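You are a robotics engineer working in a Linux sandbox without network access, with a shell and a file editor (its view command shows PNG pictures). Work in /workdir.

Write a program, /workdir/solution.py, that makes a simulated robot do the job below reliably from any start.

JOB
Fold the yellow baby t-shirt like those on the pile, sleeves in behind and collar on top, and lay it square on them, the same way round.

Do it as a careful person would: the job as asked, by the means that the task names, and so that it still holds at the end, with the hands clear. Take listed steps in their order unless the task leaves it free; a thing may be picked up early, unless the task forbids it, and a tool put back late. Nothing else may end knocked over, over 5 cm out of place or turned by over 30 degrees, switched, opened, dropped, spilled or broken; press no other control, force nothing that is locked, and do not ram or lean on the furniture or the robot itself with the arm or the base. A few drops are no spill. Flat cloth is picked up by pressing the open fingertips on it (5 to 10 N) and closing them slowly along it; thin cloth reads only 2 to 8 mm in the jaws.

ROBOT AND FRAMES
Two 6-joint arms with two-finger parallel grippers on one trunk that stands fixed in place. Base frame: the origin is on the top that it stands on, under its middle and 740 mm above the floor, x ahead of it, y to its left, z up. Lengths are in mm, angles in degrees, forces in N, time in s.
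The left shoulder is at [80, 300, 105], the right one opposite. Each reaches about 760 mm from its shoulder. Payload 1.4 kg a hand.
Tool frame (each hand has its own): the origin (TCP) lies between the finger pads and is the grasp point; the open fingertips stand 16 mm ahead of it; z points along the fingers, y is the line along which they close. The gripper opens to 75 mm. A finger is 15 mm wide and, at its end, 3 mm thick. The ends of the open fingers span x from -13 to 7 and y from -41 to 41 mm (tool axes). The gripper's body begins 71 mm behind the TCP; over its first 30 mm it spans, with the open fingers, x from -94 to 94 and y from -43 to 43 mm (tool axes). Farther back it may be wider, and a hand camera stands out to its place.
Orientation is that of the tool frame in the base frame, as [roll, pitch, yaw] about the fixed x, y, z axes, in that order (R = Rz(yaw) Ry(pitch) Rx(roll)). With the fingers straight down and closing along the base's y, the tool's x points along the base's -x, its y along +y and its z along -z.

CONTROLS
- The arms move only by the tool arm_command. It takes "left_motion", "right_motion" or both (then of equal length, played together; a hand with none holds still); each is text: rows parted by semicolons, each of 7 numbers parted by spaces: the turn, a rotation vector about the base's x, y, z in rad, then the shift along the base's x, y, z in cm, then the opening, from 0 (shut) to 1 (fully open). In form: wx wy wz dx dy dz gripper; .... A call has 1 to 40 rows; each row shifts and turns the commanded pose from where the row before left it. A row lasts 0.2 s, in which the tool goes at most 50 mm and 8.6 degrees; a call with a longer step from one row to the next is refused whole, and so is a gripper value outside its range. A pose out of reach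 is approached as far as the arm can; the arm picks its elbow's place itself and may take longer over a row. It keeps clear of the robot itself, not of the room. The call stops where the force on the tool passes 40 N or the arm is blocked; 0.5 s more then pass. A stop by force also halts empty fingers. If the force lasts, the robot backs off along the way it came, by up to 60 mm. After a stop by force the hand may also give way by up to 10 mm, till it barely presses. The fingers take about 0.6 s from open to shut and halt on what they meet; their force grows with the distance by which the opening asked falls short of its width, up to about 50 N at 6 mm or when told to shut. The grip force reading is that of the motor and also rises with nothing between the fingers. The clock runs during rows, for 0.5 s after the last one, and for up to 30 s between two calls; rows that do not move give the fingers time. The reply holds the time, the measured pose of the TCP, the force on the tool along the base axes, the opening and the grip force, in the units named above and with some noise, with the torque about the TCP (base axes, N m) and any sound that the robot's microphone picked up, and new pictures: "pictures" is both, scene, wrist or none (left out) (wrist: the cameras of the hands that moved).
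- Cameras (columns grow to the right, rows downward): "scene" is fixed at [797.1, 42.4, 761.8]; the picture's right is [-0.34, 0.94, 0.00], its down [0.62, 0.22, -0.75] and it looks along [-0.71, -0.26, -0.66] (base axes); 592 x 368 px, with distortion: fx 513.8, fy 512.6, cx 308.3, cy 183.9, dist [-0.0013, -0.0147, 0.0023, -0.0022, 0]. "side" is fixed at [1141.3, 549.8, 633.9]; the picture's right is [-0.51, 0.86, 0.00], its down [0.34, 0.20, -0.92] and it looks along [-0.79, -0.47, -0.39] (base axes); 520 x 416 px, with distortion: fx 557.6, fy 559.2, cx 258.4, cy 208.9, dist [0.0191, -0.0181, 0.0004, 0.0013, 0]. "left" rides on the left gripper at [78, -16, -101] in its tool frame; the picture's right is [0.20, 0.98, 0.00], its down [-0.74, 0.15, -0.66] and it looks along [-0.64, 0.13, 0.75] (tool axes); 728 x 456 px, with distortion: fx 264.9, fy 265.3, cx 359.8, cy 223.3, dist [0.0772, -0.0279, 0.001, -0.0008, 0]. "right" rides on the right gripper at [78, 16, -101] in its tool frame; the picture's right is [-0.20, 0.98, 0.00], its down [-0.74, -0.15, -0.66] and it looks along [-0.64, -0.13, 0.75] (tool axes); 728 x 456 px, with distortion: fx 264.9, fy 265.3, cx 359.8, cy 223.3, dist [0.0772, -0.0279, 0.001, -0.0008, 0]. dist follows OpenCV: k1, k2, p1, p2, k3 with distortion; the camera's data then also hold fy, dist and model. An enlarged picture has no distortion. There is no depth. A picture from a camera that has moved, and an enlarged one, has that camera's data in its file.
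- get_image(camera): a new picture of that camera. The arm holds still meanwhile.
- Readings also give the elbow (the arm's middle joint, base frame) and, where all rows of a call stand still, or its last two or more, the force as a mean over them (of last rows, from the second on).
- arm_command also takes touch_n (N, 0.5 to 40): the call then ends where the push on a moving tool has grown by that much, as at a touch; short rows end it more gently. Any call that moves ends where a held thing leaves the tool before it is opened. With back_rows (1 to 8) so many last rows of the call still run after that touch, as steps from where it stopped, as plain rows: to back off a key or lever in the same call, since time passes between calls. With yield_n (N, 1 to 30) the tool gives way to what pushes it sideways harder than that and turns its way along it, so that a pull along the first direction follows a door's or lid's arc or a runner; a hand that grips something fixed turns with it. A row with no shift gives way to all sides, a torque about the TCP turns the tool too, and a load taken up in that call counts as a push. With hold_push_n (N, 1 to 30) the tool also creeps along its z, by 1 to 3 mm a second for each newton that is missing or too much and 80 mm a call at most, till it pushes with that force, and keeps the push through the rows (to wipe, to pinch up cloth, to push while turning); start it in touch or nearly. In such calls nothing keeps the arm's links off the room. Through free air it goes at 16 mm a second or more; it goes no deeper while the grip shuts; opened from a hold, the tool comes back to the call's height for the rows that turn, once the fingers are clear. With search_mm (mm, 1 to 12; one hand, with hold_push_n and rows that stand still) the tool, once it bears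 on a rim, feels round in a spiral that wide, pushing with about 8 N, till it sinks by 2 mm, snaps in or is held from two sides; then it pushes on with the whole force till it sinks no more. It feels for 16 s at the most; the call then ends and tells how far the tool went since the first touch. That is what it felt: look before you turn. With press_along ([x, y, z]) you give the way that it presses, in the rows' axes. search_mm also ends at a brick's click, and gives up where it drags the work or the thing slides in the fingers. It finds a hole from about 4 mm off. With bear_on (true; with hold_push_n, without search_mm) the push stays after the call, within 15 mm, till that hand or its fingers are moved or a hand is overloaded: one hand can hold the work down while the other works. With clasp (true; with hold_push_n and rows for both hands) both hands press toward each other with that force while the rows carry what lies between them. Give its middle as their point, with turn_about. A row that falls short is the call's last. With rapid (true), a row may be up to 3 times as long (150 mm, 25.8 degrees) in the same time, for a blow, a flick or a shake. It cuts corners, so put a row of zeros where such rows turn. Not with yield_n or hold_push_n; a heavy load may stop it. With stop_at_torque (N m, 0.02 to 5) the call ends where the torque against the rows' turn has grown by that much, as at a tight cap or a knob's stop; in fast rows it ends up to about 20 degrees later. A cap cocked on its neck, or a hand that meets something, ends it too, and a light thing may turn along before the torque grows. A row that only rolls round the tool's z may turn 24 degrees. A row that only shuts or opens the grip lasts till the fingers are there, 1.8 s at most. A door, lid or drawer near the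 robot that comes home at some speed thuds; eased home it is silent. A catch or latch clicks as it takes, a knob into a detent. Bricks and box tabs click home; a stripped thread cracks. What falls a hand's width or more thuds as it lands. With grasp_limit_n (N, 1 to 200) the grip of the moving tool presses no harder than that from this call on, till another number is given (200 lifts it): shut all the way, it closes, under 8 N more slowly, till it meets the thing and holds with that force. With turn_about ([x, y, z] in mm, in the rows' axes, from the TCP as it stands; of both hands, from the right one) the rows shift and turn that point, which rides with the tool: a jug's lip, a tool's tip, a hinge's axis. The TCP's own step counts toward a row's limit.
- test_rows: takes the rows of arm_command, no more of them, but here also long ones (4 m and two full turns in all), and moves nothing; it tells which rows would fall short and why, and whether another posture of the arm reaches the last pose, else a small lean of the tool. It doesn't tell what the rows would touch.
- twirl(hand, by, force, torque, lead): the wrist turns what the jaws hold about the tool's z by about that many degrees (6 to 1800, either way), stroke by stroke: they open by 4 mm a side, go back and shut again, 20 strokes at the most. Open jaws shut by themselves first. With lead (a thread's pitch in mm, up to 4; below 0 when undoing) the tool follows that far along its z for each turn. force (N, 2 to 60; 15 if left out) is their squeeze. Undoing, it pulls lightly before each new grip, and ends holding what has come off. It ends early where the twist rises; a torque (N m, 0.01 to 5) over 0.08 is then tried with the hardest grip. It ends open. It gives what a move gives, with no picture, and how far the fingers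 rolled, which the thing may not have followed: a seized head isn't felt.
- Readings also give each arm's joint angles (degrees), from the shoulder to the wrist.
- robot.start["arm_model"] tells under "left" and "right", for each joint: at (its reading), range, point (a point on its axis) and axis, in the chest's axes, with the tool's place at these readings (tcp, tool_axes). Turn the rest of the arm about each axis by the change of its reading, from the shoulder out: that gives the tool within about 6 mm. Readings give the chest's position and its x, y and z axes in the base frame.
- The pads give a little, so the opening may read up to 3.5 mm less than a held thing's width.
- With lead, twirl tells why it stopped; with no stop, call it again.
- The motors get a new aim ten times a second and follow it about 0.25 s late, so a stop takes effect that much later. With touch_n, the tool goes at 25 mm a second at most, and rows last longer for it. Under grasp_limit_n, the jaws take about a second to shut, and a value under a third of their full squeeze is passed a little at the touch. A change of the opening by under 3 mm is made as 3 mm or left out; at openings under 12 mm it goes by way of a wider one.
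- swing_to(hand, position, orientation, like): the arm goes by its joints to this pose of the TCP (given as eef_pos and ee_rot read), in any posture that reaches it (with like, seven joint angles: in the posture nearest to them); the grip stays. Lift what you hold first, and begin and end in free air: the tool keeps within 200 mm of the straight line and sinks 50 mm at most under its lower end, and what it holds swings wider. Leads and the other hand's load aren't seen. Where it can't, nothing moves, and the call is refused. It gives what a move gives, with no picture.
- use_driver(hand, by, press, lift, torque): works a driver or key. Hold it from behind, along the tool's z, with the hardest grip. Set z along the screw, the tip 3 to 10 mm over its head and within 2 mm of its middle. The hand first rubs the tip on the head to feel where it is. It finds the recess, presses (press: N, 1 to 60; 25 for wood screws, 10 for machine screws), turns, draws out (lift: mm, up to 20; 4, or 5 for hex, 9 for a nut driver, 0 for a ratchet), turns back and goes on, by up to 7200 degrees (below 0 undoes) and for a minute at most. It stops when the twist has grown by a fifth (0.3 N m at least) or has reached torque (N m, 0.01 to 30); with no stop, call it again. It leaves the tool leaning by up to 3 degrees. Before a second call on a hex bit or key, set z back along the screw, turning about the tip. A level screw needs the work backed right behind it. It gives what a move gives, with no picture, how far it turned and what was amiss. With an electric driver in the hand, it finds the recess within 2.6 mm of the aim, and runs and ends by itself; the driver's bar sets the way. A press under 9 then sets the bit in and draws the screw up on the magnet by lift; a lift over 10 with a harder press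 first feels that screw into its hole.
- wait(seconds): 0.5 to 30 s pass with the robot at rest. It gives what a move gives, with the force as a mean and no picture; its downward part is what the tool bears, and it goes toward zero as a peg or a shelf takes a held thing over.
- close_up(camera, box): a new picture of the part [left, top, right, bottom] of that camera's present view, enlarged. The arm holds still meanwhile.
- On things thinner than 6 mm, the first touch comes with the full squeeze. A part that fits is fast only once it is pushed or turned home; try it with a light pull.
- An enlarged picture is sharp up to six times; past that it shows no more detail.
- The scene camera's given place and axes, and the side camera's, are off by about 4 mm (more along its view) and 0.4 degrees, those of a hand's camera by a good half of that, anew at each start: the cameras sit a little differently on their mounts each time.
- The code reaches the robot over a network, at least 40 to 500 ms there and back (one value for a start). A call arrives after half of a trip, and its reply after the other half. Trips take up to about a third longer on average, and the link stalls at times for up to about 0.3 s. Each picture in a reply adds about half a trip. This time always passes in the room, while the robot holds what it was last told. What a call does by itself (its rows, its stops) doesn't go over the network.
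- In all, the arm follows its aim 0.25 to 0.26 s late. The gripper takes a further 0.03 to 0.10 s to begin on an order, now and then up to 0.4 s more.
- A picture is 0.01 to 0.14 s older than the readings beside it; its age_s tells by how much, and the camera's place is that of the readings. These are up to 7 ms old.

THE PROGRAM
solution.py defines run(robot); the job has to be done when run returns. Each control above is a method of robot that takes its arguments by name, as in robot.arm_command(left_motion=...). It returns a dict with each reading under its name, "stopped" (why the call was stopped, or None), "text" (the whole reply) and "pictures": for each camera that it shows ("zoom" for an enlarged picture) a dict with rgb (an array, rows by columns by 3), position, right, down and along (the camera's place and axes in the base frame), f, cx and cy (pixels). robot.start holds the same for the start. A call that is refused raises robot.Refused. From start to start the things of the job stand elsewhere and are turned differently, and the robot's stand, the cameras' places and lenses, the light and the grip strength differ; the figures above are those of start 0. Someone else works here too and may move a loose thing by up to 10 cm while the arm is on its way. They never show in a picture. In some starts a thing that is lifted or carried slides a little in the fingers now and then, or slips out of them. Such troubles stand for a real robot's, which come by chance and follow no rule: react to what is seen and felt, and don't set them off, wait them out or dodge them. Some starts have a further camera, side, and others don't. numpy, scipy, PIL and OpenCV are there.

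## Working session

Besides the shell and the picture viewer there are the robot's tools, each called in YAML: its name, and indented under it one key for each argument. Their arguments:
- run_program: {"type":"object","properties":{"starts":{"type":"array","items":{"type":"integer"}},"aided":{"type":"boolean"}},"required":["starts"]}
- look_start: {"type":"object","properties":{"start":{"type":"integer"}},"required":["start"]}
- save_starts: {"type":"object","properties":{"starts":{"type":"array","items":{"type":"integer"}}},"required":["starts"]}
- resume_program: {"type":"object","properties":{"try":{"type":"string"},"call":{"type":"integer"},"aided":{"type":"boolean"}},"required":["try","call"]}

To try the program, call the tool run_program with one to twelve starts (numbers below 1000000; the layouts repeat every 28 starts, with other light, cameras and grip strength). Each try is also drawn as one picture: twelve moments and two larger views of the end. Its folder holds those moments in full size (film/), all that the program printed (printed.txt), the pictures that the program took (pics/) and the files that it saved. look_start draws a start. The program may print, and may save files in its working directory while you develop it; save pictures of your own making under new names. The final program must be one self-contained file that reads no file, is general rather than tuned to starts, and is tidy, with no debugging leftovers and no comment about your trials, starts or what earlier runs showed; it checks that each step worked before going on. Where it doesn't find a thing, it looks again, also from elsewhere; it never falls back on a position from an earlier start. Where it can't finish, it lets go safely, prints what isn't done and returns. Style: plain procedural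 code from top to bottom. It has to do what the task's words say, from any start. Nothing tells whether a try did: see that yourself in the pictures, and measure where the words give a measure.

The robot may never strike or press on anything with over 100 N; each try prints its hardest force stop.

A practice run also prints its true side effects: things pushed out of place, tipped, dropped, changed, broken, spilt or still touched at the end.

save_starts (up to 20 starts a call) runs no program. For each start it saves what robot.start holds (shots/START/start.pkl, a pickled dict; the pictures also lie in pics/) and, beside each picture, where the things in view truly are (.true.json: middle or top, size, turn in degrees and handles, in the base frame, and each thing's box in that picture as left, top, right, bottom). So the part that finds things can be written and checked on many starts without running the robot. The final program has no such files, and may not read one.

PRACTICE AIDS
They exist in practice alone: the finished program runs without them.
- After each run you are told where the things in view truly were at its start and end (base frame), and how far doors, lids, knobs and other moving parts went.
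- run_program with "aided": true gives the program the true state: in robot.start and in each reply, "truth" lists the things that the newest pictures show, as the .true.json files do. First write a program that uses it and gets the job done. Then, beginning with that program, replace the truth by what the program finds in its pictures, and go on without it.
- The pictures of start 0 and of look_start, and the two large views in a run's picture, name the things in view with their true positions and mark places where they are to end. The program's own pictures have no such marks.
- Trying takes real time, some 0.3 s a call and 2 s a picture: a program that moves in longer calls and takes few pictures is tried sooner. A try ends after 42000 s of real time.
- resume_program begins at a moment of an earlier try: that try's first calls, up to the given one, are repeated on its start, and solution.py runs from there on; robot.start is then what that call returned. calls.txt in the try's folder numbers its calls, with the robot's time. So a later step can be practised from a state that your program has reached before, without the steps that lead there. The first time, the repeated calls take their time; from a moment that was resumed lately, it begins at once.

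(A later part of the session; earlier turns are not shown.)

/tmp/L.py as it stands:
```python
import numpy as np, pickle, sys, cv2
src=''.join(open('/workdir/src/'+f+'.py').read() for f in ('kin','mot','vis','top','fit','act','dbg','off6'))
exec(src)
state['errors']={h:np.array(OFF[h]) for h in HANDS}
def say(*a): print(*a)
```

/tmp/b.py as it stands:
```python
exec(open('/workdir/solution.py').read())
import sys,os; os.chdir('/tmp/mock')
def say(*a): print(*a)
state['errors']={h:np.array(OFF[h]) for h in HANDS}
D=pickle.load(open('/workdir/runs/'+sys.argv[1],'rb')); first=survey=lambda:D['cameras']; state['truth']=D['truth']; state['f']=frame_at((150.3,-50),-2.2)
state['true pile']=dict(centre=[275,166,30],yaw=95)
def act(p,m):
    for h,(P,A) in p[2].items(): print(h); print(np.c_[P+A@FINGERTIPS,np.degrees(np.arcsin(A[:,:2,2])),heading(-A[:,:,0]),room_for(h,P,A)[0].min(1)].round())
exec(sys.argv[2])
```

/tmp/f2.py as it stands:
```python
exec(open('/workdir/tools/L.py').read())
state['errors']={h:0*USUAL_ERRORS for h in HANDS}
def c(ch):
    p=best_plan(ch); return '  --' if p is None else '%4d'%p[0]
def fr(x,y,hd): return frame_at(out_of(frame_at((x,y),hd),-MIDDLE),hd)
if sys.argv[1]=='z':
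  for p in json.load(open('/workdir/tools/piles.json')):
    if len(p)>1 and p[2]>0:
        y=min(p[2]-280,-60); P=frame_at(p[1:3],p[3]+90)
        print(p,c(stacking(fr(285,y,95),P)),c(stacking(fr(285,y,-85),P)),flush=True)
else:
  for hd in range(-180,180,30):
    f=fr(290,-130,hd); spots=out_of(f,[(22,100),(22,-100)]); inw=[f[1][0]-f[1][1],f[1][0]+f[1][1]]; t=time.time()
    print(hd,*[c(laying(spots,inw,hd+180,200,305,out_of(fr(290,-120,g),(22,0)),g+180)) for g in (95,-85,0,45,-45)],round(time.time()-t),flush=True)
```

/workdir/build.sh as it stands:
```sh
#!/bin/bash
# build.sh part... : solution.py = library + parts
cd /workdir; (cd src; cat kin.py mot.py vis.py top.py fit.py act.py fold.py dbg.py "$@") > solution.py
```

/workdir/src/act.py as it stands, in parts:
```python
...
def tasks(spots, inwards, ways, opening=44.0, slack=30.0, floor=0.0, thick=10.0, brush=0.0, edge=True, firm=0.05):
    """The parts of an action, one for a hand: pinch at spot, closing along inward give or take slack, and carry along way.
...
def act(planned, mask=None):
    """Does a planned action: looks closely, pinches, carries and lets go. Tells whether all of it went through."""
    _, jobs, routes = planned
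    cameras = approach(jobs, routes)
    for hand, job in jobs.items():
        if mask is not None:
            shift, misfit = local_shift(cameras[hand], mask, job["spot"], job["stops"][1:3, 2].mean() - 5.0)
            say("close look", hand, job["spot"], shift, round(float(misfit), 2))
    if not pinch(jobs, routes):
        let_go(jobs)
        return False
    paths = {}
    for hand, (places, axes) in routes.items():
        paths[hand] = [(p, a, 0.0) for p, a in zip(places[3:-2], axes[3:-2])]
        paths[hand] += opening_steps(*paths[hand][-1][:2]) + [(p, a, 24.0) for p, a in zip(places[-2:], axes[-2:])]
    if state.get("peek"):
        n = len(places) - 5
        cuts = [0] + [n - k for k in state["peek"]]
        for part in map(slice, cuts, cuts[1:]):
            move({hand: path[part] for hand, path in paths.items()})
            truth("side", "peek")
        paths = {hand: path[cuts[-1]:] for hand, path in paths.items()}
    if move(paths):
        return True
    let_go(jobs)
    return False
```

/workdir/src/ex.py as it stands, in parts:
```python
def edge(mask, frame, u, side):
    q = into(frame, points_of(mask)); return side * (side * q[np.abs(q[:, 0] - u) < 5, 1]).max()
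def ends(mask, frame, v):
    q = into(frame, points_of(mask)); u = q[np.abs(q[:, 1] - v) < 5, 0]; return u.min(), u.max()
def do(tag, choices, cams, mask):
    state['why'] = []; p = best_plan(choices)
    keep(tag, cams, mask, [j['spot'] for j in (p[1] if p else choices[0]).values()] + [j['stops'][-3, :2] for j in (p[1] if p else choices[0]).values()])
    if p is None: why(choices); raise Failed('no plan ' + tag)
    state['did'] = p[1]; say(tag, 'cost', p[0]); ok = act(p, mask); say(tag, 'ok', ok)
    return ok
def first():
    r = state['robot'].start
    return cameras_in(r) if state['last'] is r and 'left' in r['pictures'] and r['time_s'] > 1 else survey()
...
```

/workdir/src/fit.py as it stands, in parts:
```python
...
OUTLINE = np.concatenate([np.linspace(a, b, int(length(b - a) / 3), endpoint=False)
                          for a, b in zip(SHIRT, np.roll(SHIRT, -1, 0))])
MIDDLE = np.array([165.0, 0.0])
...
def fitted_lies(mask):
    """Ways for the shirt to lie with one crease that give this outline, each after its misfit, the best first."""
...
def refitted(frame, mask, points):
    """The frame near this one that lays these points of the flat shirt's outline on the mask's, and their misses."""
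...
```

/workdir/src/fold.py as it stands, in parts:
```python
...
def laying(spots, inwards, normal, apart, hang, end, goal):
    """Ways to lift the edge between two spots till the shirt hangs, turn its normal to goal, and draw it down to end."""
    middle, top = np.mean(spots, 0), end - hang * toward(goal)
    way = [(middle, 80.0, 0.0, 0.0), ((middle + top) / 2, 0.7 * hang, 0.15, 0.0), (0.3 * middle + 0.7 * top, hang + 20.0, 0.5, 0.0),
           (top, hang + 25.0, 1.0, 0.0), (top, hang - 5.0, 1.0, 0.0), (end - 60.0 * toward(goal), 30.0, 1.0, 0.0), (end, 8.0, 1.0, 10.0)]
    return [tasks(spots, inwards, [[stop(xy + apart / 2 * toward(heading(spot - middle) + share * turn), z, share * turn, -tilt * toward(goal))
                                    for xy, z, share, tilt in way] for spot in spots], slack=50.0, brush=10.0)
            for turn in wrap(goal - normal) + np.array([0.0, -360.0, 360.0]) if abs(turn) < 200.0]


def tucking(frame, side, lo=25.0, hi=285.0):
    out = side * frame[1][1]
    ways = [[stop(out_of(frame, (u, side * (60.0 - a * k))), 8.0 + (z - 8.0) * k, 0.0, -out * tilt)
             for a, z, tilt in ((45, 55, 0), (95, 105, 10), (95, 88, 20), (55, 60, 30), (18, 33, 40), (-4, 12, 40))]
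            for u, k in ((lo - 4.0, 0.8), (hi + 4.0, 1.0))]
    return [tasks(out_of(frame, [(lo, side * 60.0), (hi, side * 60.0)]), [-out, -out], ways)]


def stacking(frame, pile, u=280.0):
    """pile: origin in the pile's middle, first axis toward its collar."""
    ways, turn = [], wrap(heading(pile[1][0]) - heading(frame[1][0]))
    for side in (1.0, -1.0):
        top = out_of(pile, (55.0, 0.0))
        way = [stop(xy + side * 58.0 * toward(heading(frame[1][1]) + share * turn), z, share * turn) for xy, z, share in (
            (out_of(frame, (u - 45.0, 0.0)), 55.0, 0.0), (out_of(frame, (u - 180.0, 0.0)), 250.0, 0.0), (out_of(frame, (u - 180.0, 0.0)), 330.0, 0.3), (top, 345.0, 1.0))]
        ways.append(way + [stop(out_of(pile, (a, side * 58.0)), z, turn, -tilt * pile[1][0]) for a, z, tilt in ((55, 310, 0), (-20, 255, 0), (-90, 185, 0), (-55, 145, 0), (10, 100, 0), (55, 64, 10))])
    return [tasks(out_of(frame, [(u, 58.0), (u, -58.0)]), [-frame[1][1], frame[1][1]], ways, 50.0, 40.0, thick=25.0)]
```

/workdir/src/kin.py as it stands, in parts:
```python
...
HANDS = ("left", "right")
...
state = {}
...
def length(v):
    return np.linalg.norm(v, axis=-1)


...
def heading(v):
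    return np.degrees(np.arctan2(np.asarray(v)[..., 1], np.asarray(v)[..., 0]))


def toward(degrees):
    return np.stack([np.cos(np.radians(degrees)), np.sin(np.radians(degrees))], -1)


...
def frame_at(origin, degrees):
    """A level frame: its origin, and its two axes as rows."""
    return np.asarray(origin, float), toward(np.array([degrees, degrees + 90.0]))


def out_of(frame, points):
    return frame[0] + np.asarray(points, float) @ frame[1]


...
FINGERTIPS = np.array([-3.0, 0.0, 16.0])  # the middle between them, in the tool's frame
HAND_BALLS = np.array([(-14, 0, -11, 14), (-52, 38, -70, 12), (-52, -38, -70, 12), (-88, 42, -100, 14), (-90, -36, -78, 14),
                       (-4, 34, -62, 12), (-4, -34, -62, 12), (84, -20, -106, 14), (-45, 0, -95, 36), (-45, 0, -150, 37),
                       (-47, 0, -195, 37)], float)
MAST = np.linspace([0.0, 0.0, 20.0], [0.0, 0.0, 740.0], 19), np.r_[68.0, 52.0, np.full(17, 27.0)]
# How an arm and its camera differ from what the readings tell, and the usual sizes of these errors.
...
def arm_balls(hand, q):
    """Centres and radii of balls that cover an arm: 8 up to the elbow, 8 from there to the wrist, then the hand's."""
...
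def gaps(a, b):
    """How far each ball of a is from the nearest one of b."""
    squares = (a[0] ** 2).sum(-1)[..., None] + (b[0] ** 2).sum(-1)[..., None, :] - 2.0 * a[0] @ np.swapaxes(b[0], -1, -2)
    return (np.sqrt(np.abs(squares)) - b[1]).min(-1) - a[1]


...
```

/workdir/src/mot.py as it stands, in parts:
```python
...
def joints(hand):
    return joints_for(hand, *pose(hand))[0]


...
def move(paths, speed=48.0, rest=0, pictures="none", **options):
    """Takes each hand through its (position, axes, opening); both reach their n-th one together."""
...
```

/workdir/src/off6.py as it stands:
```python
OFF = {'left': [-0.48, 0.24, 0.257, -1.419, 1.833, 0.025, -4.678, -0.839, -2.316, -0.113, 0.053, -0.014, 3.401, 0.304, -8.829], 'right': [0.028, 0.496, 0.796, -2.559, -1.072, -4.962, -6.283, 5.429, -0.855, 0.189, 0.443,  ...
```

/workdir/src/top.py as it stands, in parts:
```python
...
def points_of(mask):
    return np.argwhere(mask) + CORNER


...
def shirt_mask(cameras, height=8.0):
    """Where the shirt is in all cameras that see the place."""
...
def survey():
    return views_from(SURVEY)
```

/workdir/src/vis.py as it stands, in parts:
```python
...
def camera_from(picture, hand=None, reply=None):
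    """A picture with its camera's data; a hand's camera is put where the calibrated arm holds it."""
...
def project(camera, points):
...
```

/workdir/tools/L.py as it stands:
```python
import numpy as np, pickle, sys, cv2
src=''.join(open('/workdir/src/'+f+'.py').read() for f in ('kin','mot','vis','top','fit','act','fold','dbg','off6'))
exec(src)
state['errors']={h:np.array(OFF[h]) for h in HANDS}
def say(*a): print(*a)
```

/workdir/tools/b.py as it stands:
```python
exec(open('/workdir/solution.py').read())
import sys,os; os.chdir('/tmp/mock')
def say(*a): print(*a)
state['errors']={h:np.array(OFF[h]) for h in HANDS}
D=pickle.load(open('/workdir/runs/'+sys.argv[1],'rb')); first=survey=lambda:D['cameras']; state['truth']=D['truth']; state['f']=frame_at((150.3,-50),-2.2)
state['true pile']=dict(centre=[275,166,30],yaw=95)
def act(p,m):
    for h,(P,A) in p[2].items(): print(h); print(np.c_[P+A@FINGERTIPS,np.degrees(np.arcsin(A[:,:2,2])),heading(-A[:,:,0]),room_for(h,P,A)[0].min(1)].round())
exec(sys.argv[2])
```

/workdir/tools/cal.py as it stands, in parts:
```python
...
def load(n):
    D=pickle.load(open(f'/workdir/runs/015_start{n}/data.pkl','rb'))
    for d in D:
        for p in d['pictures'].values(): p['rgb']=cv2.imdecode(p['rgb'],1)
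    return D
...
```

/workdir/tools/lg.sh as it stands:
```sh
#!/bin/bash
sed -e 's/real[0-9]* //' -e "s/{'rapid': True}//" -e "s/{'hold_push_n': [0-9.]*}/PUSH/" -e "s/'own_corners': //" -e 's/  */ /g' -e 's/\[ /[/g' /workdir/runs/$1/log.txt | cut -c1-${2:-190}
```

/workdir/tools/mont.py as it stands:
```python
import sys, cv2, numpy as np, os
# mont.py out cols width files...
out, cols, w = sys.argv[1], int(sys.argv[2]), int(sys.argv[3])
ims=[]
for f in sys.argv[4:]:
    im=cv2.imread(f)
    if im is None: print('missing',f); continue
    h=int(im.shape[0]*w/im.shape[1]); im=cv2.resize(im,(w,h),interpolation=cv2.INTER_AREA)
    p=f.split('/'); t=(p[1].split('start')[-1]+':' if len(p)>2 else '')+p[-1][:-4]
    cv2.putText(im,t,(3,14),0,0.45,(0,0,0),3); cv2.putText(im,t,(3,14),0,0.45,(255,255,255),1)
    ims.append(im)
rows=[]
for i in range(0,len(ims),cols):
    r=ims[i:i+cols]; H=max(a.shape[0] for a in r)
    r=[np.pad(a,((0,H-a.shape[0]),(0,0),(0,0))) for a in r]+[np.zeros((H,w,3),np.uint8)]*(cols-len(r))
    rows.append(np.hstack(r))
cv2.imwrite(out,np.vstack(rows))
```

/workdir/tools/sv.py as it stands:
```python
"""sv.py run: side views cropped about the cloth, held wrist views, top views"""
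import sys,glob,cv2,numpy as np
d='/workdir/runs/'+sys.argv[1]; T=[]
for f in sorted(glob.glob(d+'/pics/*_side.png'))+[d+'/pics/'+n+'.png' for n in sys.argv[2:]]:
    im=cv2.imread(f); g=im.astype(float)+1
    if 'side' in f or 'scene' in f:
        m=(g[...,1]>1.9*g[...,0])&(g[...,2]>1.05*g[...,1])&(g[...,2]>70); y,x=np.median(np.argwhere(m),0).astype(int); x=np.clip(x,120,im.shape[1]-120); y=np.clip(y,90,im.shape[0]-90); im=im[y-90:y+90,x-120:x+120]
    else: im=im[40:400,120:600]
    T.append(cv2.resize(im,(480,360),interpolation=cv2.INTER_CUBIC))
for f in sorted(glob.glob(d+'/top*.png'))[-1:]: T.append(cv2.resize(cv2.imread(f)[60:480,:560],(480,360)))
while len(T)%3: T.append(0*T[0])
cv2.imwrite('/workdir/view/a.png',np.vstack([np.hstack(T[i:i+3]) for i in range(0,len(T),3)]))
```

```bash
cd /workdir; python3 - <<'E'
s=open('src/ex.py').read()
s=s.replace("(p[1] if p else choices[0]).values()","(p[1].values() if p else choices[0])")
s+='''def fr(x, y, hd): return frame_at(out_of(frame_at((x, y), hd), -MIDDLE), hd)
def hem_spots(mask):
    c = np.array(state['truth']['own_corners'])[:2, :2]; a = heading(c[1] - c[0]) + 90
    f = frame_at(c.mean(0), a if toward(a) @ (points_of(mask).mean(0) - c.mean(0)) > 0 else a + 180); spots = []
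    for side in (1, -1):
        v = edge(mask, f, 22, side) - 22 * side; spots.append(out_of(f, (ends(mask, f, v)[0] + 22, v)))
    return np.array(spots), f
'''
open('src/ex.py','w').write(s)
E
cat > src/e18.py <<'E'

def flip(cams):
    mask = shirt_mask(cams); lie = fitted_lies(mask)[0][1]; f = fr(*lie[:3]); state['peek'] = (6,)
    spots = out_of(f, [(ends(mask, f, v)[1] - 22, v) for v in (105, -105)])
    return do('flip', laying(spots, [-f[1][0]] * 2, lie[2] + 180, 212, 275, np.array([170., -80]), 180), cams, mask)
def hem(cams):
    mask = shirt_mask(cams); spots, f = hem_spots(mask); state['peek'] = (6,)
    return do('hem', laying(spots, [f[1][0] - f[1][1], f[1][0] + f[1][1]], heading(-f[1][0]), 204, 305, out_of(fr(290, -120, 95), (22, 0)), 275), cams, mask)
def steps():
    flip(first()) or flip(survey())
    hem(survey()) or hem(survey())
E
./build.sh off6.py ex.py e18.py; python3 tools/b.py 020_start6/top03_side.pkl 'flip(first())' | cut -c1-100 | head -50
```

```text
KEPT 1 flip area 78854 {'top_z': 32.0, 'own_corners': [[168, -193, 5], [158, 20, 2], [382, 44, 1], [
flip cost 17.59640608386555
left
[[ 445.   -7.   79.    0.  -22.  -89.    6.]
 [ 445.   -7.   28.   -2.  -21.  -90.   12.]
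 [ 445.   -7.    4.   -2.  -21.  -90.   16.]
 [ 423.   -6.   84.   -0.  -22.  -90.   12.]
 [ 429.    2.  141.    9.  -24.  -93.   16.]
 [ 434.   10.  198.   19.  -27.  -96.   19.]
 [ 438.   16.  301.   29.  -31. -100.    6.]
 [ 443.   26.  306.   31.  -30. -100.    6.]
 [ 443.   26.  275.   27.  -26.  -97.    6.]
 [ 372.   26.  195.   23.  -23.  -95.   28.]
 [ 300.   26.  114.   19.  -21.  -93.   39.]
 [ 228.   26.   34.   15.  -19.  -92.   37.]
 [ 168.   26.   11.   12.  -17.  -92.   22.]
 [ 156.   26.   21.   12.  -17.  -92.   19.]
 [ 148.   26.   66.   12.  -17.  -92.   18.]]
right
[[ 441. -208.   76.    0.   -3.  -67.    6.]
 [ 441. -208.   25.   -1.   -3.  -67.   16.]
 [ 441. -208.    1.   -1.   -3.  -67.   21.]
 [ 421. -218.   81.    1.   -3.  -67.    9.]
 [ 427. -210.  137.   11.    1.  -67.   10.]
 [ 433. -202.  194.   22.    4.  -67.   13.]
 [ 438. -196.  297.   34.    7.  -67.    6.]
 [ 447. -186.  302.   35.    8.  -66.    6.]
 [ 447. -186.  272.   30.    7.  -64.    6.]
 [ 375. -186.  192.   21.    5.  -62.   14.]
 [ 303. -186.  111.   14.    1.  -60.   20.]
 [ 232. -186.   31.    7.   -3.  -57.   27.]
 [ 172. -186.   10.    1.   -9.  -52.   10.]
 [ 160. -186.   20.    0.  -10.  -52.    6.]
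 [ 152. -186.   65.    1.  -10.  -52.    7.]]
flip ok None
```

resume_program:
  try: "020_start6"
  call: 51
  aided: true

```text
start 6: the program ran to its end; ended at 182 s after 17 calls; force stops 0; side effects: none; picture: runs/037_start6/film.png
truly, at the start (base frame, mm): baby t-shirt middle [324.0, -192.0, 28.0], its own corners (two of the hem, then the upper outer ends) [[347.0, -171.0, 1.0], [314.0, -150.0, 1.0], [268.0, -218.0, 1.0], [384.0, -113.0, 24.0]], the middle of its top edge [387.0, -243.0, 8.0], 25% lying open; folded baby t-shirt middle [275.0, 166.0, 30.0], turned 95.0 degrees; folded baby t-shirt middle [279.0, 164.0, 10.0], turned 92.0 degrees
truly, at the end (base frame, mm): baby t-shirt middle [286.0, -118.0, 8.0], its own corners (two of the hem, then the upper outer ends) [[222.0, -239.0, 7.0], [421.0, -247.0, 9.0], [414.0, -58.0, 1.0], [178.0, -86.0, 1.0]], the middle of its top edge [259.0, 30.0, 2.0], 77% lying open
real 162
```

```bash
cd /workdir; cat > tools/last.sh <<'E'
#!/bin/bash
cd /workdir; R=${1:-$(ls runs|tail -1)}; tools/lg.sh $R | grep -v "close look\|inner finger" | grep -v " n2 " | sed "s/{'hold_push_n.*/PUSH/"; python3 tools/sv.py $R; python3 tools/mont.py view/b.png 3 500 runs/$R/top*.png; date; tail -3 runs/$R/calls.txt
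E
chmod +x tools/last.sh; tools/last.sh
```

```text
KEPT 1 flip area 78849 {'top_z': 32.0, [[168, -193, 5], [158, 20, 2], [382, 44, 1], [380, -242, 1]], 'lies_open': 0.84, 'neck': [472, -108, 2]}
flip cost 17.56029135218447
 t140.2 n14 l [442 3 77] lag[2 -4 2] F[5 -3 2] w44.2 | r [442 -200 81] lag[2 -3 -6] F[-1 0 2] w44.5 
 t145.6 n11 l [435 -7 -1] lag[-3 1 -5] F[4 -1 10] w2.2 | r [432 -208 -8] lag[0 -4 -5] F[3 1 9] w4.2 PUSH
 t148.2 n9 l [439 11 300] lag[-2 7 1] F[0 0 -2] w2.2 | r [440 -196 297] lag[-1 1 0] F[0 2 -2] w3.8 
TRUTH peek {'centre': [439, -95, 185], 'top_z': 334.0, [[394, -168, 15], [421, 24, 18], [418, 82, 248], [455, -270, 239]], 'lies_open': 0.18, 'neck': [440, -113, 322]}
 t152.6 n17 l [150 15 65] lag[-1 11 2] F[1 0 -1] w24.2 | r [154 -180 62] lag[-2 -5 3] F[0 -1 0] w23.8 
flip ok True
 t157.3 n20 l [340 14 434] lag[5 -2 0] F[0 0 2] w0.0 | r [346 -156 389] lag[1 0 1] F[-2 0 -2] w0.0 
KEPT 2 hem area 77929 {'top_z': 35.0, [[393, -172, 1], [406, 35, 2], [231, 99, 12], [256, -259, 3]], 'lies_open': 0.82, 'neck': [137, -94, 3]}
hem cost 38.699561189837794
 t163.3 n13 l [429 22 80] lag[-2 3 -2] F[-2 1 0] w44.3 | r [418 -203 80] lag[3 1 -2] F[-1 0 2] w44.5 
 t169.4 n11 r [412 -191 -5] lag[1 2 -5] F[2 0 10] w1.6 | l [423 14 -2] lag[-5 -3 -5] F[1 2 12] w4.5 PUSH
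 t173.3 n16 r [170 24 330] lag[4 5 2] F[-1 -1 -4] w1.4 | l [379 57 330] lag[-2 -3 4] F[2 -2 4] w2.9 
TRUTH peek {'centre': [271, 54, 200], 'top_z': 347.0, [[192, 8, 299], [385, 59, 335], [413, 74, 118], [172, 15, 104]], 'lies_open': 0.23, 'neck': [262, 65, 49]}
 t177.3 n15 r [211 -297 63] lag[-8 2 2] F[1 1 -1] w24.3 | l [406 -271 60] lag[0 1 5] F[2 -2 0] w23.8 
hem ok True
 t181.4 n17 l [349 11 434] lag[-4 1 1] F[2 -2 4] w0.0 | r [348 -159 390] lag[-1 3 0] F[-2 1 -3] w0.0 
KEPT 3 end area 73989 {'top_z': 30.0, [[222, -239, 7], [421, -247, 9], [414, -58, 1], [178, -86, 1]], 'lies_open': 0.77, 'neck': [259, 30, 2]}
TRUTH {'centre': [286, -118, 8], 'top_z': 30.0, [[222, -239, 7], [421, -247, 9], [414, -58, 1], [178, -86, 1]], 'lies_open': 0.77, 'neck': [259, 30, 2]}
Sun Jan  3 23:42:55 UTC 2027
66 177.3 s arm_command
67 181.4 s arm_command
68 182.0 s get_image
```

View /workdir/view/b.png

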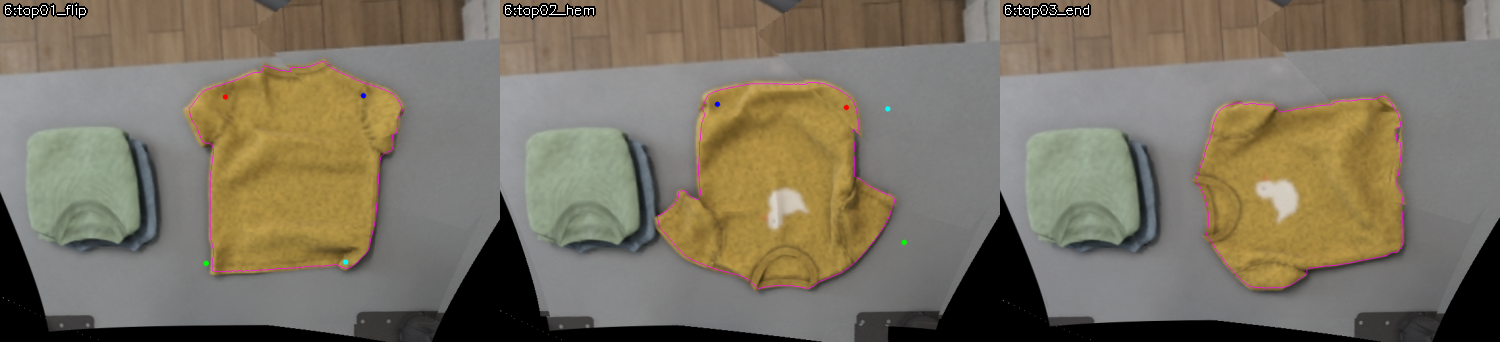

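```bash
cd /workdir
python3 - <<'E'
s=open('src/fold.py').read()
a=s.index('    way = [(middle, 80.0'); b=s.index('    return [tasks(spots, inwards, [[')
s=s[:a]+'''    ready = top + 100.0 * toward(goal)
    way = [(0.8 * middle + 0.2 * ready, 80.0, 0.0, 0.0), (0.4 * middle + 0.6 * ready, 0.8 * hang, 0.3, 0.0), (ready, hang + 30.0, 1.0, 0.0),
           (top, hang + 25.0, 1.0, 0.0), (end - 60.0 * toward(goal), 45.0, 1.0, 0.0), (end, 8.0, 1.0, 10.0)]
'''+s[b:]
open('src/fold.py','w').write(s)
s=open('src/act.py').read()
s=s.replace("    if move(paths):\n","    if move(paths, state.get('speed', 48.0)):\n")
open('src/act.py','w').write(s)
E
cat > /tmp/f4.py <<'E'
exec(open('/tmp/f2.py').read().split('if sys.argv')[0])
for hd in range(-180,180,30):
    f=fr(290,-130,hd); spots=out_of(f,[(272,105),(272,-105)]); inw=[-f[1][0]]*2; t=time.time()
    print(hd,*[c(laying(spots,inw,hd+int(sys.argv[1]),210,280,out_of(fr(290,-120,g),(272,0)),g)) for g in (95,115,180,-90)],round(time.time()-t),flush=True)
E
export OMP_NUM_THREADS=1 OPENBLAS_NUM_THREADS=1; (python3 /tmp/f4.py 0 > /tmp/o1 & python3 /tmp/f4.py 180 > /tmp/o2; wait); paste /tmp/o1 /tmp/o2
```

```text
-180   --   71   37   43 13	-180   47   58   --   74 11
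-150   38   25   18   18 8	-150   20   32   --   50 6
-120   44   38   20   17 17	-120   21   32   --   61 20
-90   --   85   39   42 15	-90   46   55   --   98 17
-60   --   --   --   -- 17	-60   --   --   --   -- 13
-30   27   35   --   51 11	-30   40   28   27   37 12
0   19   26   --   44 10	0   36   23   21   25 14
30   17   24   --   47 6	30   36   24   18   23 6
60   18   26  158   52 13	60   36   25   17   23 15
90   19   23   27   43 24	90   41   41   27   21 22
120   30   20   16   26 20	120   33   53   53   40 23
150   35   27   22   32 5	150   26   48   --   44 5
```

```bash
cd /workdir; cat > src/e19.py <<'E'

def sh(cams):
    mask = shirt_mask(cams); f = fr(287, -122, 100); state['speed'] = 80.0
    f = refitted(f, mask, OUTLINE[OUTLINE[:, 0] > 280])[0]
    spots = out_of(f, [(ends(mask, f, v)[1] - 22, v) for v in (100, -100)])
    return do('sh', laying(spots, [-f[1][0]] * 2, heading(f[1][0]), 204, 280, out_of(fr(290, -120, 100), (275, 0)), 100), cams, mask)
def steps():
    sh(first()) or sh(survey())
E
./build.sh off6.py ex.py e19.py; python3 tools/b.py 037_start6/top03_end.pkl 'sh(first())' | cut -c1-100 | head -50
```

```text
KEPT 1 sh area 73989 {'top_z': 30.0, 'own_corners': [[222, -239, 7], [421, -247, 9], [414, -58, 1], 
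sh cost 22.713871180322744
left
[[ 155.  -10.   80.   22.    6.   22.   11.]
 [ 155.  -10.   29.   22.    7.   22.   11.]
 [ 155.  -10.    5.   22.    7.   22.    6.]
 [ 169.  -66.   84.   25.    4.   23.   11.]
 [ 177. -101.  156.   25.  -11.   23.   16.]
 [ 185. -136.  227.   22.  -22.   22.   12.]
 [ 193. -171.  270.   18.  -33.   19.   12.]
 [ 202. -205.  312.   14.  -47.   15.   10.]
 [ 219. -304.  307.   10.  -62.   10.    6.]
 [ 209. -250.  242.   13.  -48.   14.   22.]
 [ 200. -196.  177.   16.  -36.   18.   30.]
 [ 190. -141.  113.   18.  -26.   20.   28.]
 [ 181.  -87.   48.   19.  -18.   22.   26.]
 [ 170.  -28.   11.   18.  -11.   23.   11.]
 [ 168.  -16.   21.   18.  -11.   23.   10.]
 [ 167.   -9.   66.   18.  -10.   23.   10.]]
right
[[ 357.   24.   79.   21.    1.    9.   21.]
 [ 357.   24.   28.   21.    1.    9.   32.]
 [ 357.   24.    4.   21.    1.    9.   27.]
 [ 370.  -32.   84.   20.    3.    8.   27.]
 [ 378.  -67.  156.   22.   12.    6.   23.]
 [ 387. -102.  229.   25.   16.    3.   13.]
 [ 395. -137.  273.   29.   20.   -1.   10.]
 [ 403. -172.  316.   34.   22.   -5.    6.]
 [ 420. -271.  312.   37.   22.   -8.    6.]
 [ 411. -217.  246.   34.   20.   -5.   22.]
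 [ 401. -163.  181.   33.   16.   -2.   35.]
 [ 392. -108.  116.   32.   12.    1.   45.]
 [ 382.  -54.   50.   31.    6.    3.   43.]
 [ 372.    5.   13.   29.   -0.    4.   27.]
 [ 369.   17.   23.   29.   -0.    4.   32.]
 [ 368.   25.   68.   29.   -1.    4.   30.]]
sh ok None
```

resume_program:
  try: "037_start6"
  call: 67
  aided: true

```text
start 6: the program ran to its end; ended at 206 s after 7 calls; force stops 0; side effects: none; picture: runs/038_start6/film.png
truly, at the start (base frame, mm): baby t-shirt middle [324.0, -192.0, 28.0], its own corners (two of the hem, then the upper outer ends) [[347.0, -171.0, 1.0], [314.0, -150.0, 1.0], [268.0, -218.0, 1.0], [384.0, -113.0, 24.0]], the middle of its top edge [387.0, -243.0, 8.0], 25% lying open; folded baby t-shirt middle [275.0, 166.0, 30.0], turned 95.0 degrees; folded baby t-shirt middle [279.0, 164.0, 10.0], turned 92.0 degrees
truly, at the end (base frame, mm): baby t-shirt middle [288.0, -149.0, 8.0], its own corners (two of the hem, then the upper outer ends) [[205.0, -237.0, 5.0], [412.0, -295.0, 17.0], [422.0, -109.0, 17.0], [139.0, -100.0, 1.0]], the middle of its top edge [274.0, -4.0, 2.0], 72% lying open
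real 242
```

```bash
cd /workdir; tools/last.sh
```

```text
KEPT 1 sh area 73921 {'top_z': 30.0, [[222, -239, 7], [421, -247, 9], [414, -58, 1], [178, -86, 1]], 'lies_open': 0.77, 'neck': [259, 30, 2]}
sh cost 23.78370441527959
 t190.9 n18 l [150 -8 80] lag[5 -3 -1] F[0 2 0] w43.5 | r [352 24 80] lag[4 0 -2] F[-3 -2 0] w44.0 
 t196.3 n11 l [162 -26 1] lag[3 -6 -5] F[-3 4 13] w1.8 | r [363 14 -3] lag[2 -5 -5] F[0 4 8] w2.4 PUSH
 t201.8 n24 l [162 16 57] lag[5 -23 8] F[-1 8 -4] w22.7 | r [357 3 66] lag[11 22 2] F[-1 -10 2] w24.3 
sh ok True
 t205.6 n15 l [341 15 432] lag[3 -3 3] F[1 0 2] w0.0 | r [348 -157 390] lag[-2 1 0] F[-1 -1 -2] w0.0 
KEPT 2 end area 68662 {'top_z': 32.0, [[205, -237, 5], [412, -295, 17], [422, -109, 17], [139, -100, 1]], 'lies_open': 0.72, 'neck': [274, -4, 2]}
TRUTH {'centre': [288, -149, 8], 'top_z': 32.0, [[205, -237, 5], [412, -295, 17], [422, -109, 17], [139, -100, 1]], 'lies_open': 0.72, 'neck': [274, -4, 2]}
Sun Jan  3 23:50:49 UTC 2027
72 201.8 s arm_command
73 205.6 s arm_command
74 206.1 s get_image
```

View /workdir/view/b.png

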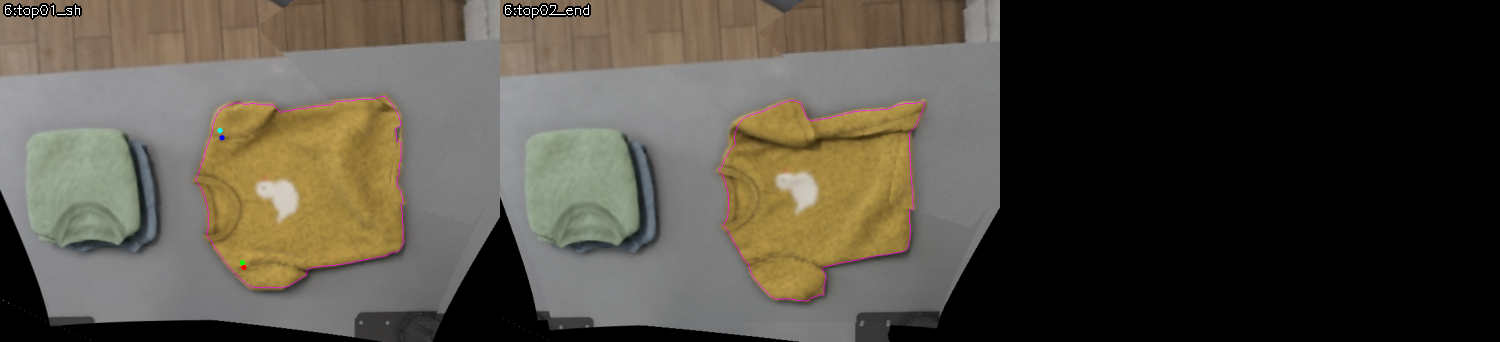

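View /workdir/runs/038_start6/film.png

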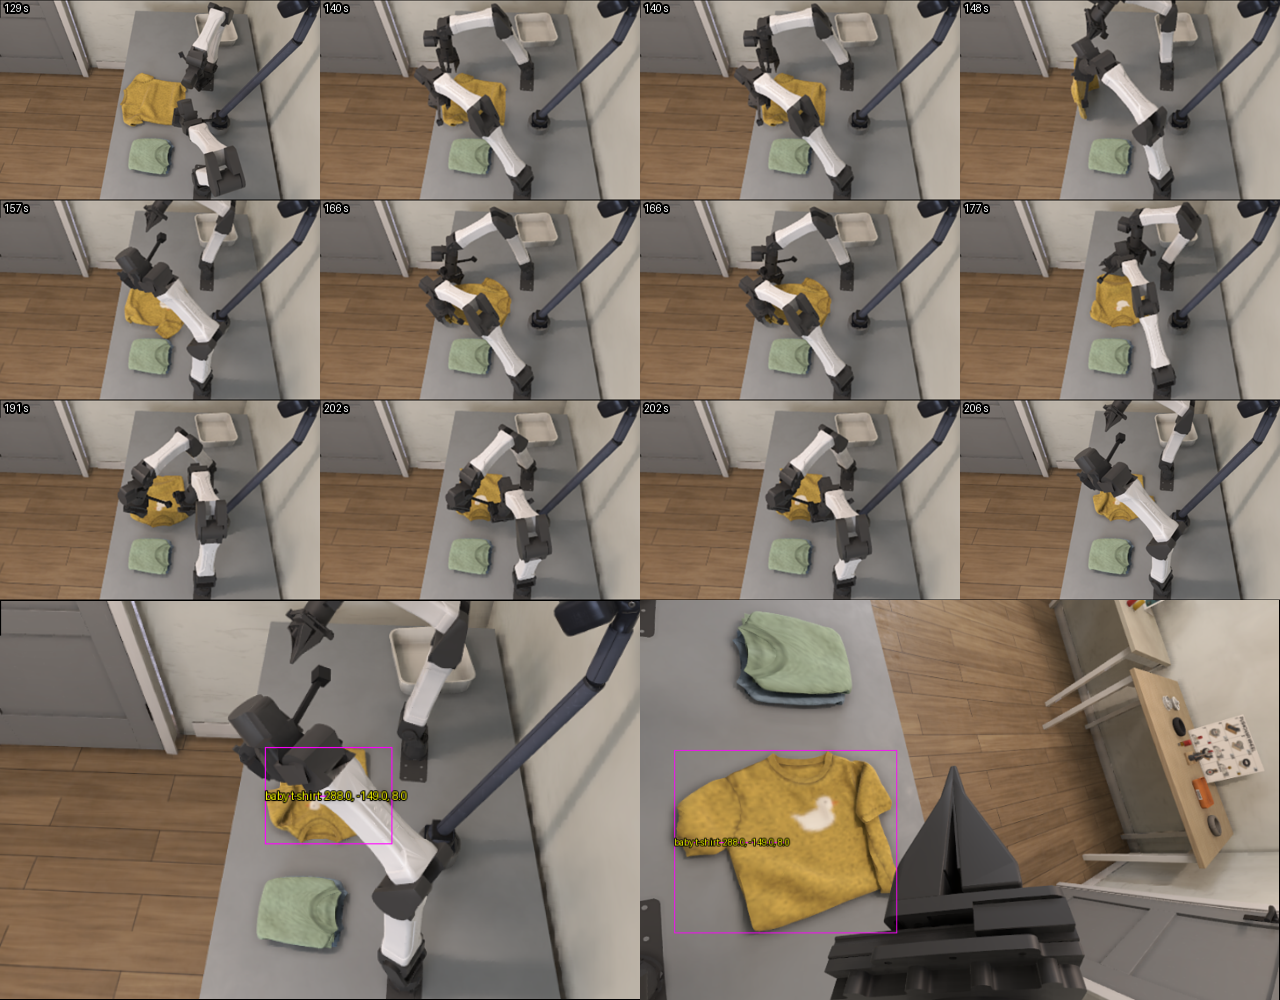

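```bash
cd /workdir; grep -A22 "time_s: 201" runs/038_start6/replies.txt; ls runs/038_start6/film runs/038_start6/pics
```

```text
time_s: 201.8
left_eef_pos: [155.2, 20.1, 75.4]
left_ee_rot: [-169.8, 11.8, -155.9]
left_wrist_force: [-0.9, 8.1, -4.4]
left_torque: [-0.63, 0.02, 0.47]
left_width: 22.7
left_grip_force: 0.0
left_joint angles: [69.7, -3.0, 0.0, 118.5, 54.9, 102.3, 91.8]
left_elbow: [61.9, 294.0, 369.0]
right_eef_pos: [346.8, -2.6, 84.7]
right_ee_rot: [-173.4, 23.1, -170.8]
right_wrist_force: [-1.2, -10.5, 2.0]
right_torque: [0.54, 0.44, 1.18]
right_width: 24.3
right_grip_force: 0.1
right_joint angles: [50.3, 26.3, 0.0, 81.0, 59.2, 110.1, 40.0]
right_elbow: [148.1, -195.0, 341.8]
left joints allow a turn about the tool's z of: [220.0, -20.0]
right joints allow a turn about the tool's z of: [70.0, -100.0]
chest position: [-0.1, -0.2, 105.1]
chest axes: [[1.0, 0.0, 0.0], [0.0, 1.0, 0.0], [0.0, 0.0, 1.0]] 

time_s: 205.6
runs/038_start6/film:
00_129s.png
01_140s.png
02_140s.png
03_148s.png
04_157s.png
05_166s.png
06_166s.png
07_177s.png
08_191s.png
09_202s.png
10_202s.png
11_206s.png

runs/038_start6/pics:
093_left.json
093_left.png
093_right.json
093_right.png
094_left.json
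094_left.png
094_right.json
094_right.png
101_left.json
101_left.png
101_right.json
101_right.png
102_side.json
102_side.png
```

```bash
cd /workdir; cat > /tmp/g.py <<'E'
exec(open('/workdir/tools/L.py').read())
S=pickle.load(open('shots/6/start.pkl','rb')); cam=camera_from(S['pictures']['scene'])
R={}
for blk in open('runs/038_start6/replies.txt').read().split('time_s: ')[1:]:
    d={}
    for l in blk.split('\n')[1:]:
        if ':' in l:
            k,v=l.split(':',1)
            try: d[k]=eval(v)
            except: pass
    R[float(blk.split()[0])]=d
T=[]
for t,f in ((201.8,'10_202s'),(205.6,'11_206s')):
    im=cv2.imread('runs/038_start6/film/%s.png'%f); s=3*im.shape[1]/cam['rgb'].shape[1]; im=cv2.resize(im,None,fx=3,fy=3,interpolation=cv2.INTER_CUBIC); state['last']=R[t]
    B=[arm_balls(h,joints(h)) for h in HANDS]; print(gaps(*B).round(), gaps(*B[::-1]).round())
    for (C,r),col in zip(B,((0,0,255),(0,255,0))):
        for c,rr in zip(C[14:],r[14:]):
            p=project(cam,c)*s; cv2.circle(im,(int(p[0]),int(p[1])),int(s*rr*cam['lens'][0,0]/length(c-cam['position'])),col,1)
    T.append(im[50:950,450:1250])
cv2.imwrite('view/a.png',np.hstack(T))
E
python3 /tmp/g.py
```

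```text
[300. 274. 245. 261. 267. 279. 278. 278. 283. 244. 206. 170. 135. 103.  65.  38.  53.  64.  10.  77.  12.  81.  47. 144.  25.  69.  83.] [245. 216. 184. 181. 168. 149. 129. 117. 115.  83.  57.  41.  38.  49.  63. 112. 126. 126. 110. 146. 138.  96.  77.  10.  72.  63.  72.]
[498. 485. 467. 482. 485. 490. 483. 471. 460. 433. 408. 386. 367. 351. 331. 308. 203. 278. 278. 321. 303. 248. 244. 213. 269. 308. 342.] [487. 479. 467. 465. 445. 428. 415. 405. 392. 369. 349. 332. 319. 311. 299. 321. 203. 277. 273. 321. 305. 237. 234. 213. 261. 303. 341.]
```

View /workdir/view/a.png

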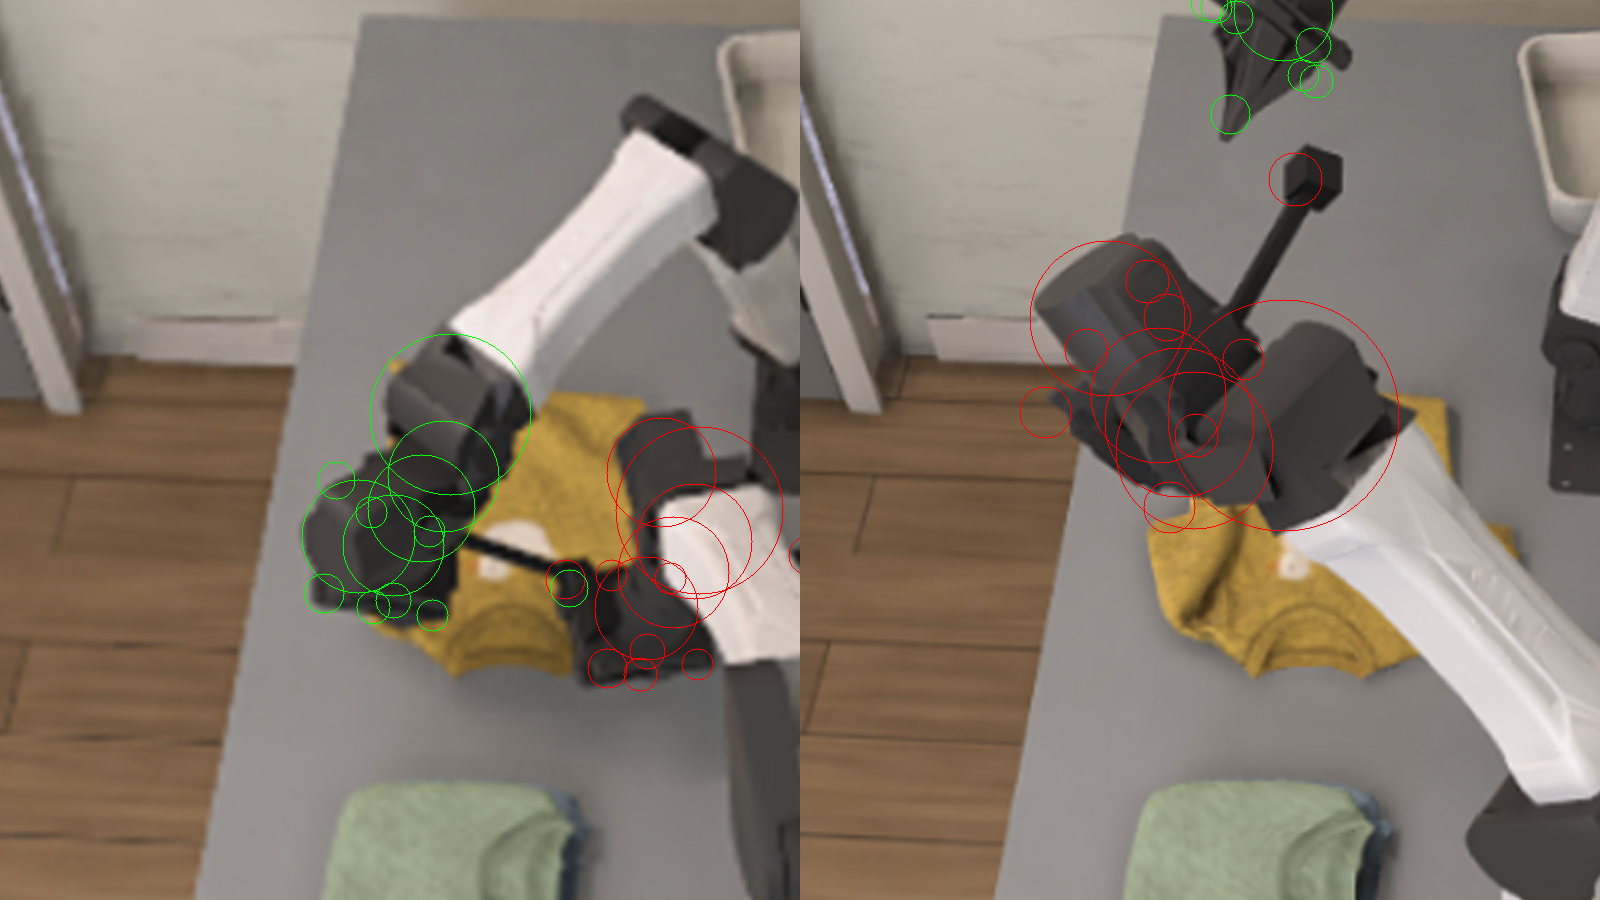

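```bash
cd /workdir; python3 - <<'E'
s=open('src/kin.py').read()
a=s.index('HAND_BALLS ='); b=s.index('MAST =')
s=s[:a]+'''HAND_BALLS = np.array([(-14, 0, -11, 14), (-52, 38, -70, 12), (-52, -38, -70, 12), (-88, 42, -100, 14), (-90, -36, -78, 14),
                       (-80, 0, -88, 18), (-4, 34, -62, 12), (-4, -34, -62, 12), (88, -20, -112, 19), (35, -12, -112, 12),
                       (-45, 0, -95, 40), (-45, 0, -150, 37), (-47, 0, -195, 37)], float)
'''+s[b:]
open('src/kin.py','w').write(s)
s=open('src/fold.py').read()
a=s.index('    middle, top = np.mean'); b=s.index('    return [tasks(spots, inwards, [[')
s=s[:a]+'''    middle, back = np.mean(spots, 0), -toward(goal)
    top = end + (hang + 100.0) * back
    way = [(0.85 * middle + 0.15 * top, 80.0, 0.0, 0.0), (0.55 * middle + 0.45 * top, 0.9 * hang, 0.4, 0.0), (top, hang + 20.0, 1.0, 0.0),
           (top - 140.0 * back, hang - 45.0, 1.0, 0.0), (end + 50.0 * back, 35.0, 1.0, 0.0), (end, 8.0, 1.0, 10.0)]
'''+s[b:]
s=s.replace('''        top = out_of(pile, (55.0, 0.0))''','''        top = out_of(pile, (a0, 0.0))''').replace("((55, 310, 0), (-20, 255, 0)","((a0, 310, 0), (-30, 255, 0)").replace("u=280.0):","u=280.0, a0=30.0):").replace("(top, 345.0, 1.0)","(top, 335.0, 1.0)")
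open('src/fold.py','w').write(s)
E
cat > /tmp/f4.py <<'E'
exec(open('/tmp/f2.py').read().split('if sys.argv')[0])
for hd in eval(sys.argv[1]):
  for x in (275,300):
    for y in (-90,-50,0):
        f=fr(x,y,hd); t=time.time(); g=fr(290,-100,180); spots=out_of(g,[(272,105),(272,-105)]); inw=[-g[1][0]]*2
        print(hd,x,y,'tuck',c(tucking(f,1,30)),c(tucking(f,-1,30)),'z',c(stacking(f,frame_at((x-45,y+230),180))),'lay',c(laying(spots,inw,180,210,280,out_of(f,(272,0)),hd)),round(time.time()-t),flush=True)
E
export OMP_NUM_THREADS=1 OPENBLAS_NUM_THREADS=1; (python3 /tmp/f4.py 180,150 > /tmp/o1 & python3 /tmp/f4.py 165,195 > /tmp/o2; wait); paste /tmp/o1 /tmp/o2
```

```text
180 275 -90 tuck   29   12 z   18 lay   38 12	165 275 -90 tuck   20   12 z   16 lay   34 12
180 275 -50 tuck   23   12 z   26 lay   34 13	165 275 -50 tuck   19   15 z   23 lay   31 13
180 275 0 tuck   16   16 z   52 lay   29 12	165 275 0 tuck   18   22 z   50 lay   35 13
180 300 -90 tuck   27   10 z   16 lay   39 9	165 300 -90 tuck   18   13 z   15 lay   34 11
180 300 -50 tuck   23   13 z   17 lay   36 10	165 300 -50 tuck   15   16 z   16 lay   36 10
180 300 0 tuck   17   17 z   21 lay   30 12	165 300 0 tuck   15   23 z   20 lay   35 11
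150 275 -90 tuck   16   14 z   16 lay   39 11	195 275 -90 tuck   42   14 z   17 lay   32 10
150 275 -50 tuck   16   17 z   20 lay   38 12	195 275 -50 tuck   33   14 z   23 lay   30 10
150 275 0 tuck   17   23 z   55 lay   42 11	195 275 0 tuck   22   18 z   51 lay   29 15
150 300 -90 tuck   15   15 z   15 lay   46 10	195 300 -90 tuck   41   13 z   16 lay   42 8
150 300 -50 tuck   13   18 z   16 lay   37 7	195 300 -50 tuck   36   13 z   17 lay   32 9
150 300 0 tuck   14   25 z   19 lay   36 7	195 300 0 tuck   23   14 z   21 lay   31 10
```

```bash
cd /workdir
cat > src/e19.py <<'E'

def sh(cams):
    mask = shirt_mask(cams); f = fr(295, -155, 100)
    f = refitted(f, mask, OUTLINE[OUTLINE[:, 0] > 295])[0]; state['f'] = fr(285, -70, 170)
    spots = out_of(f, [(ends(mask, f, v)[1] - 22, v) for v in (100, -95)])
    return do('sh', laying(spots, [-f[1][0]] * 2, heading(f[1][0]), 204, 280, out_of(state['f'], (275, 0)), 170), cams, mask)
def steps():
    sh(first()) or sh(survey())
E
./build.sh off6.py ex.py e19.py; python3 tools/b.py 038_start6/top02_end.pkl 'sh(first())' | cut -c1-100 | head -5
```

```text
KEPT 1 sh area 68662 {'top_z': 32.0, 'own_corners': [[205, -237, 5], [412, -295, 17], [422, -109, 17
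sh cost 29.18023214489708
right
[[ 161.  -34.   79.   15.    6.   29.   14.]
 [ 161.  -34.   28.   16.    6.   29.   12.]
```

resume_program:
  try: "038_start6"
  call: 73
  aided: true

```text
start 6: the program ran to its end; ended at 231 s after 7 calls; force stops 0; side effects: none; picture: runs/039_start6/film.png
truly, at the start (base frame, mm): baby t-shirt middle [324.0, -192.0, 28.0], its own corners (two of the hem, then the upper outer ends) [[347.0, -171.0, 1.0], [314.0, -150.0, 1.0], [268.0, -218.0, 1.0], [384.0, -113.0, 24.0]], the middle of its top edge [387.0, -243.0, 8.0], 25% lying open; folded baby t-shirt middle [275.0, 166.0, 30.0], turned 95.0 degrees; folded baby t-shirt middle [279.0, 164.0, 10.0], turned 92.0 degrees
truly, at the end (base frame, mm): baby t-shirt middle [302.0, -59.0, 5.0], its own corners (two of the hem, then the upper outer ends) [[469.0, -187.0, 6.0], [479.0, 54.0, 7.0], [285.0, 100.0, 13.0], [208.0, -209.0, 1.0]], the middle of its top edge [147.0, -46.0, 2.0], 91% lying open
real 142
```

```bash
cd /workdir; tools/last.sh
```

```text
KEPT 1 sh area 68634 {'top_z': 32.0, [[205, -237, 5], [412, -295, 17], [422, -109, 17], [139, -100, 1]], 'lies_open': 0.72, 'neck': [274, -4, 2]}
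sh cost 31.07424942461595
 t212.4 n16 l [372 -24 82] lag[0 6 -5] F[-2 2 -1] w44.3 | r [159 -36 77] lag[2 2 1] F[0 1 2] w44.5 
 t218.0 n11 r [168 -41 -1] lag[4 -5 -5] F[-2 3 10] w2.6 | l [371 -32 -3] lag[1 -3 -5] F[-2 6 12] w3.5 PUSH
 t225.1 n32 r [143 -141 63] lag[-2 -7 1] F[1 0 -1] w24.3 | l [177 41 65] lag[-3 11 0] F[0 0 -2] w24.3 
sh ok True
 t230.0 n21 l [346 7 430] lag[-1 5 5] F[-2 1 -4] w0.0 | r [344 -156 389] lag[3 0 1] F[-1 -1 -1] w0.0 
KEPT 2 end area 85792 {'top_z': 32.0, [[469, -187, 6], [479, 54, 7], [285, 100, 13], [208, -209, 1]], 'lies_open': 0.91, 'neck': [147, -46, 2]}
TRUTH {'centre': [302, -59, 5], 'top_z': 32.0, [[469, -187, 6], [479, 54, 7], [285, 100, 13], [208, -209, 1]], 'lies_open': 0.91, 'neck': [147, -46, 2]}
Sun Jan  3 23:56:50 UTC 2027
78 225.1 s arm_command
79 230.0 s arm_command
80 230.5 s get_image
```

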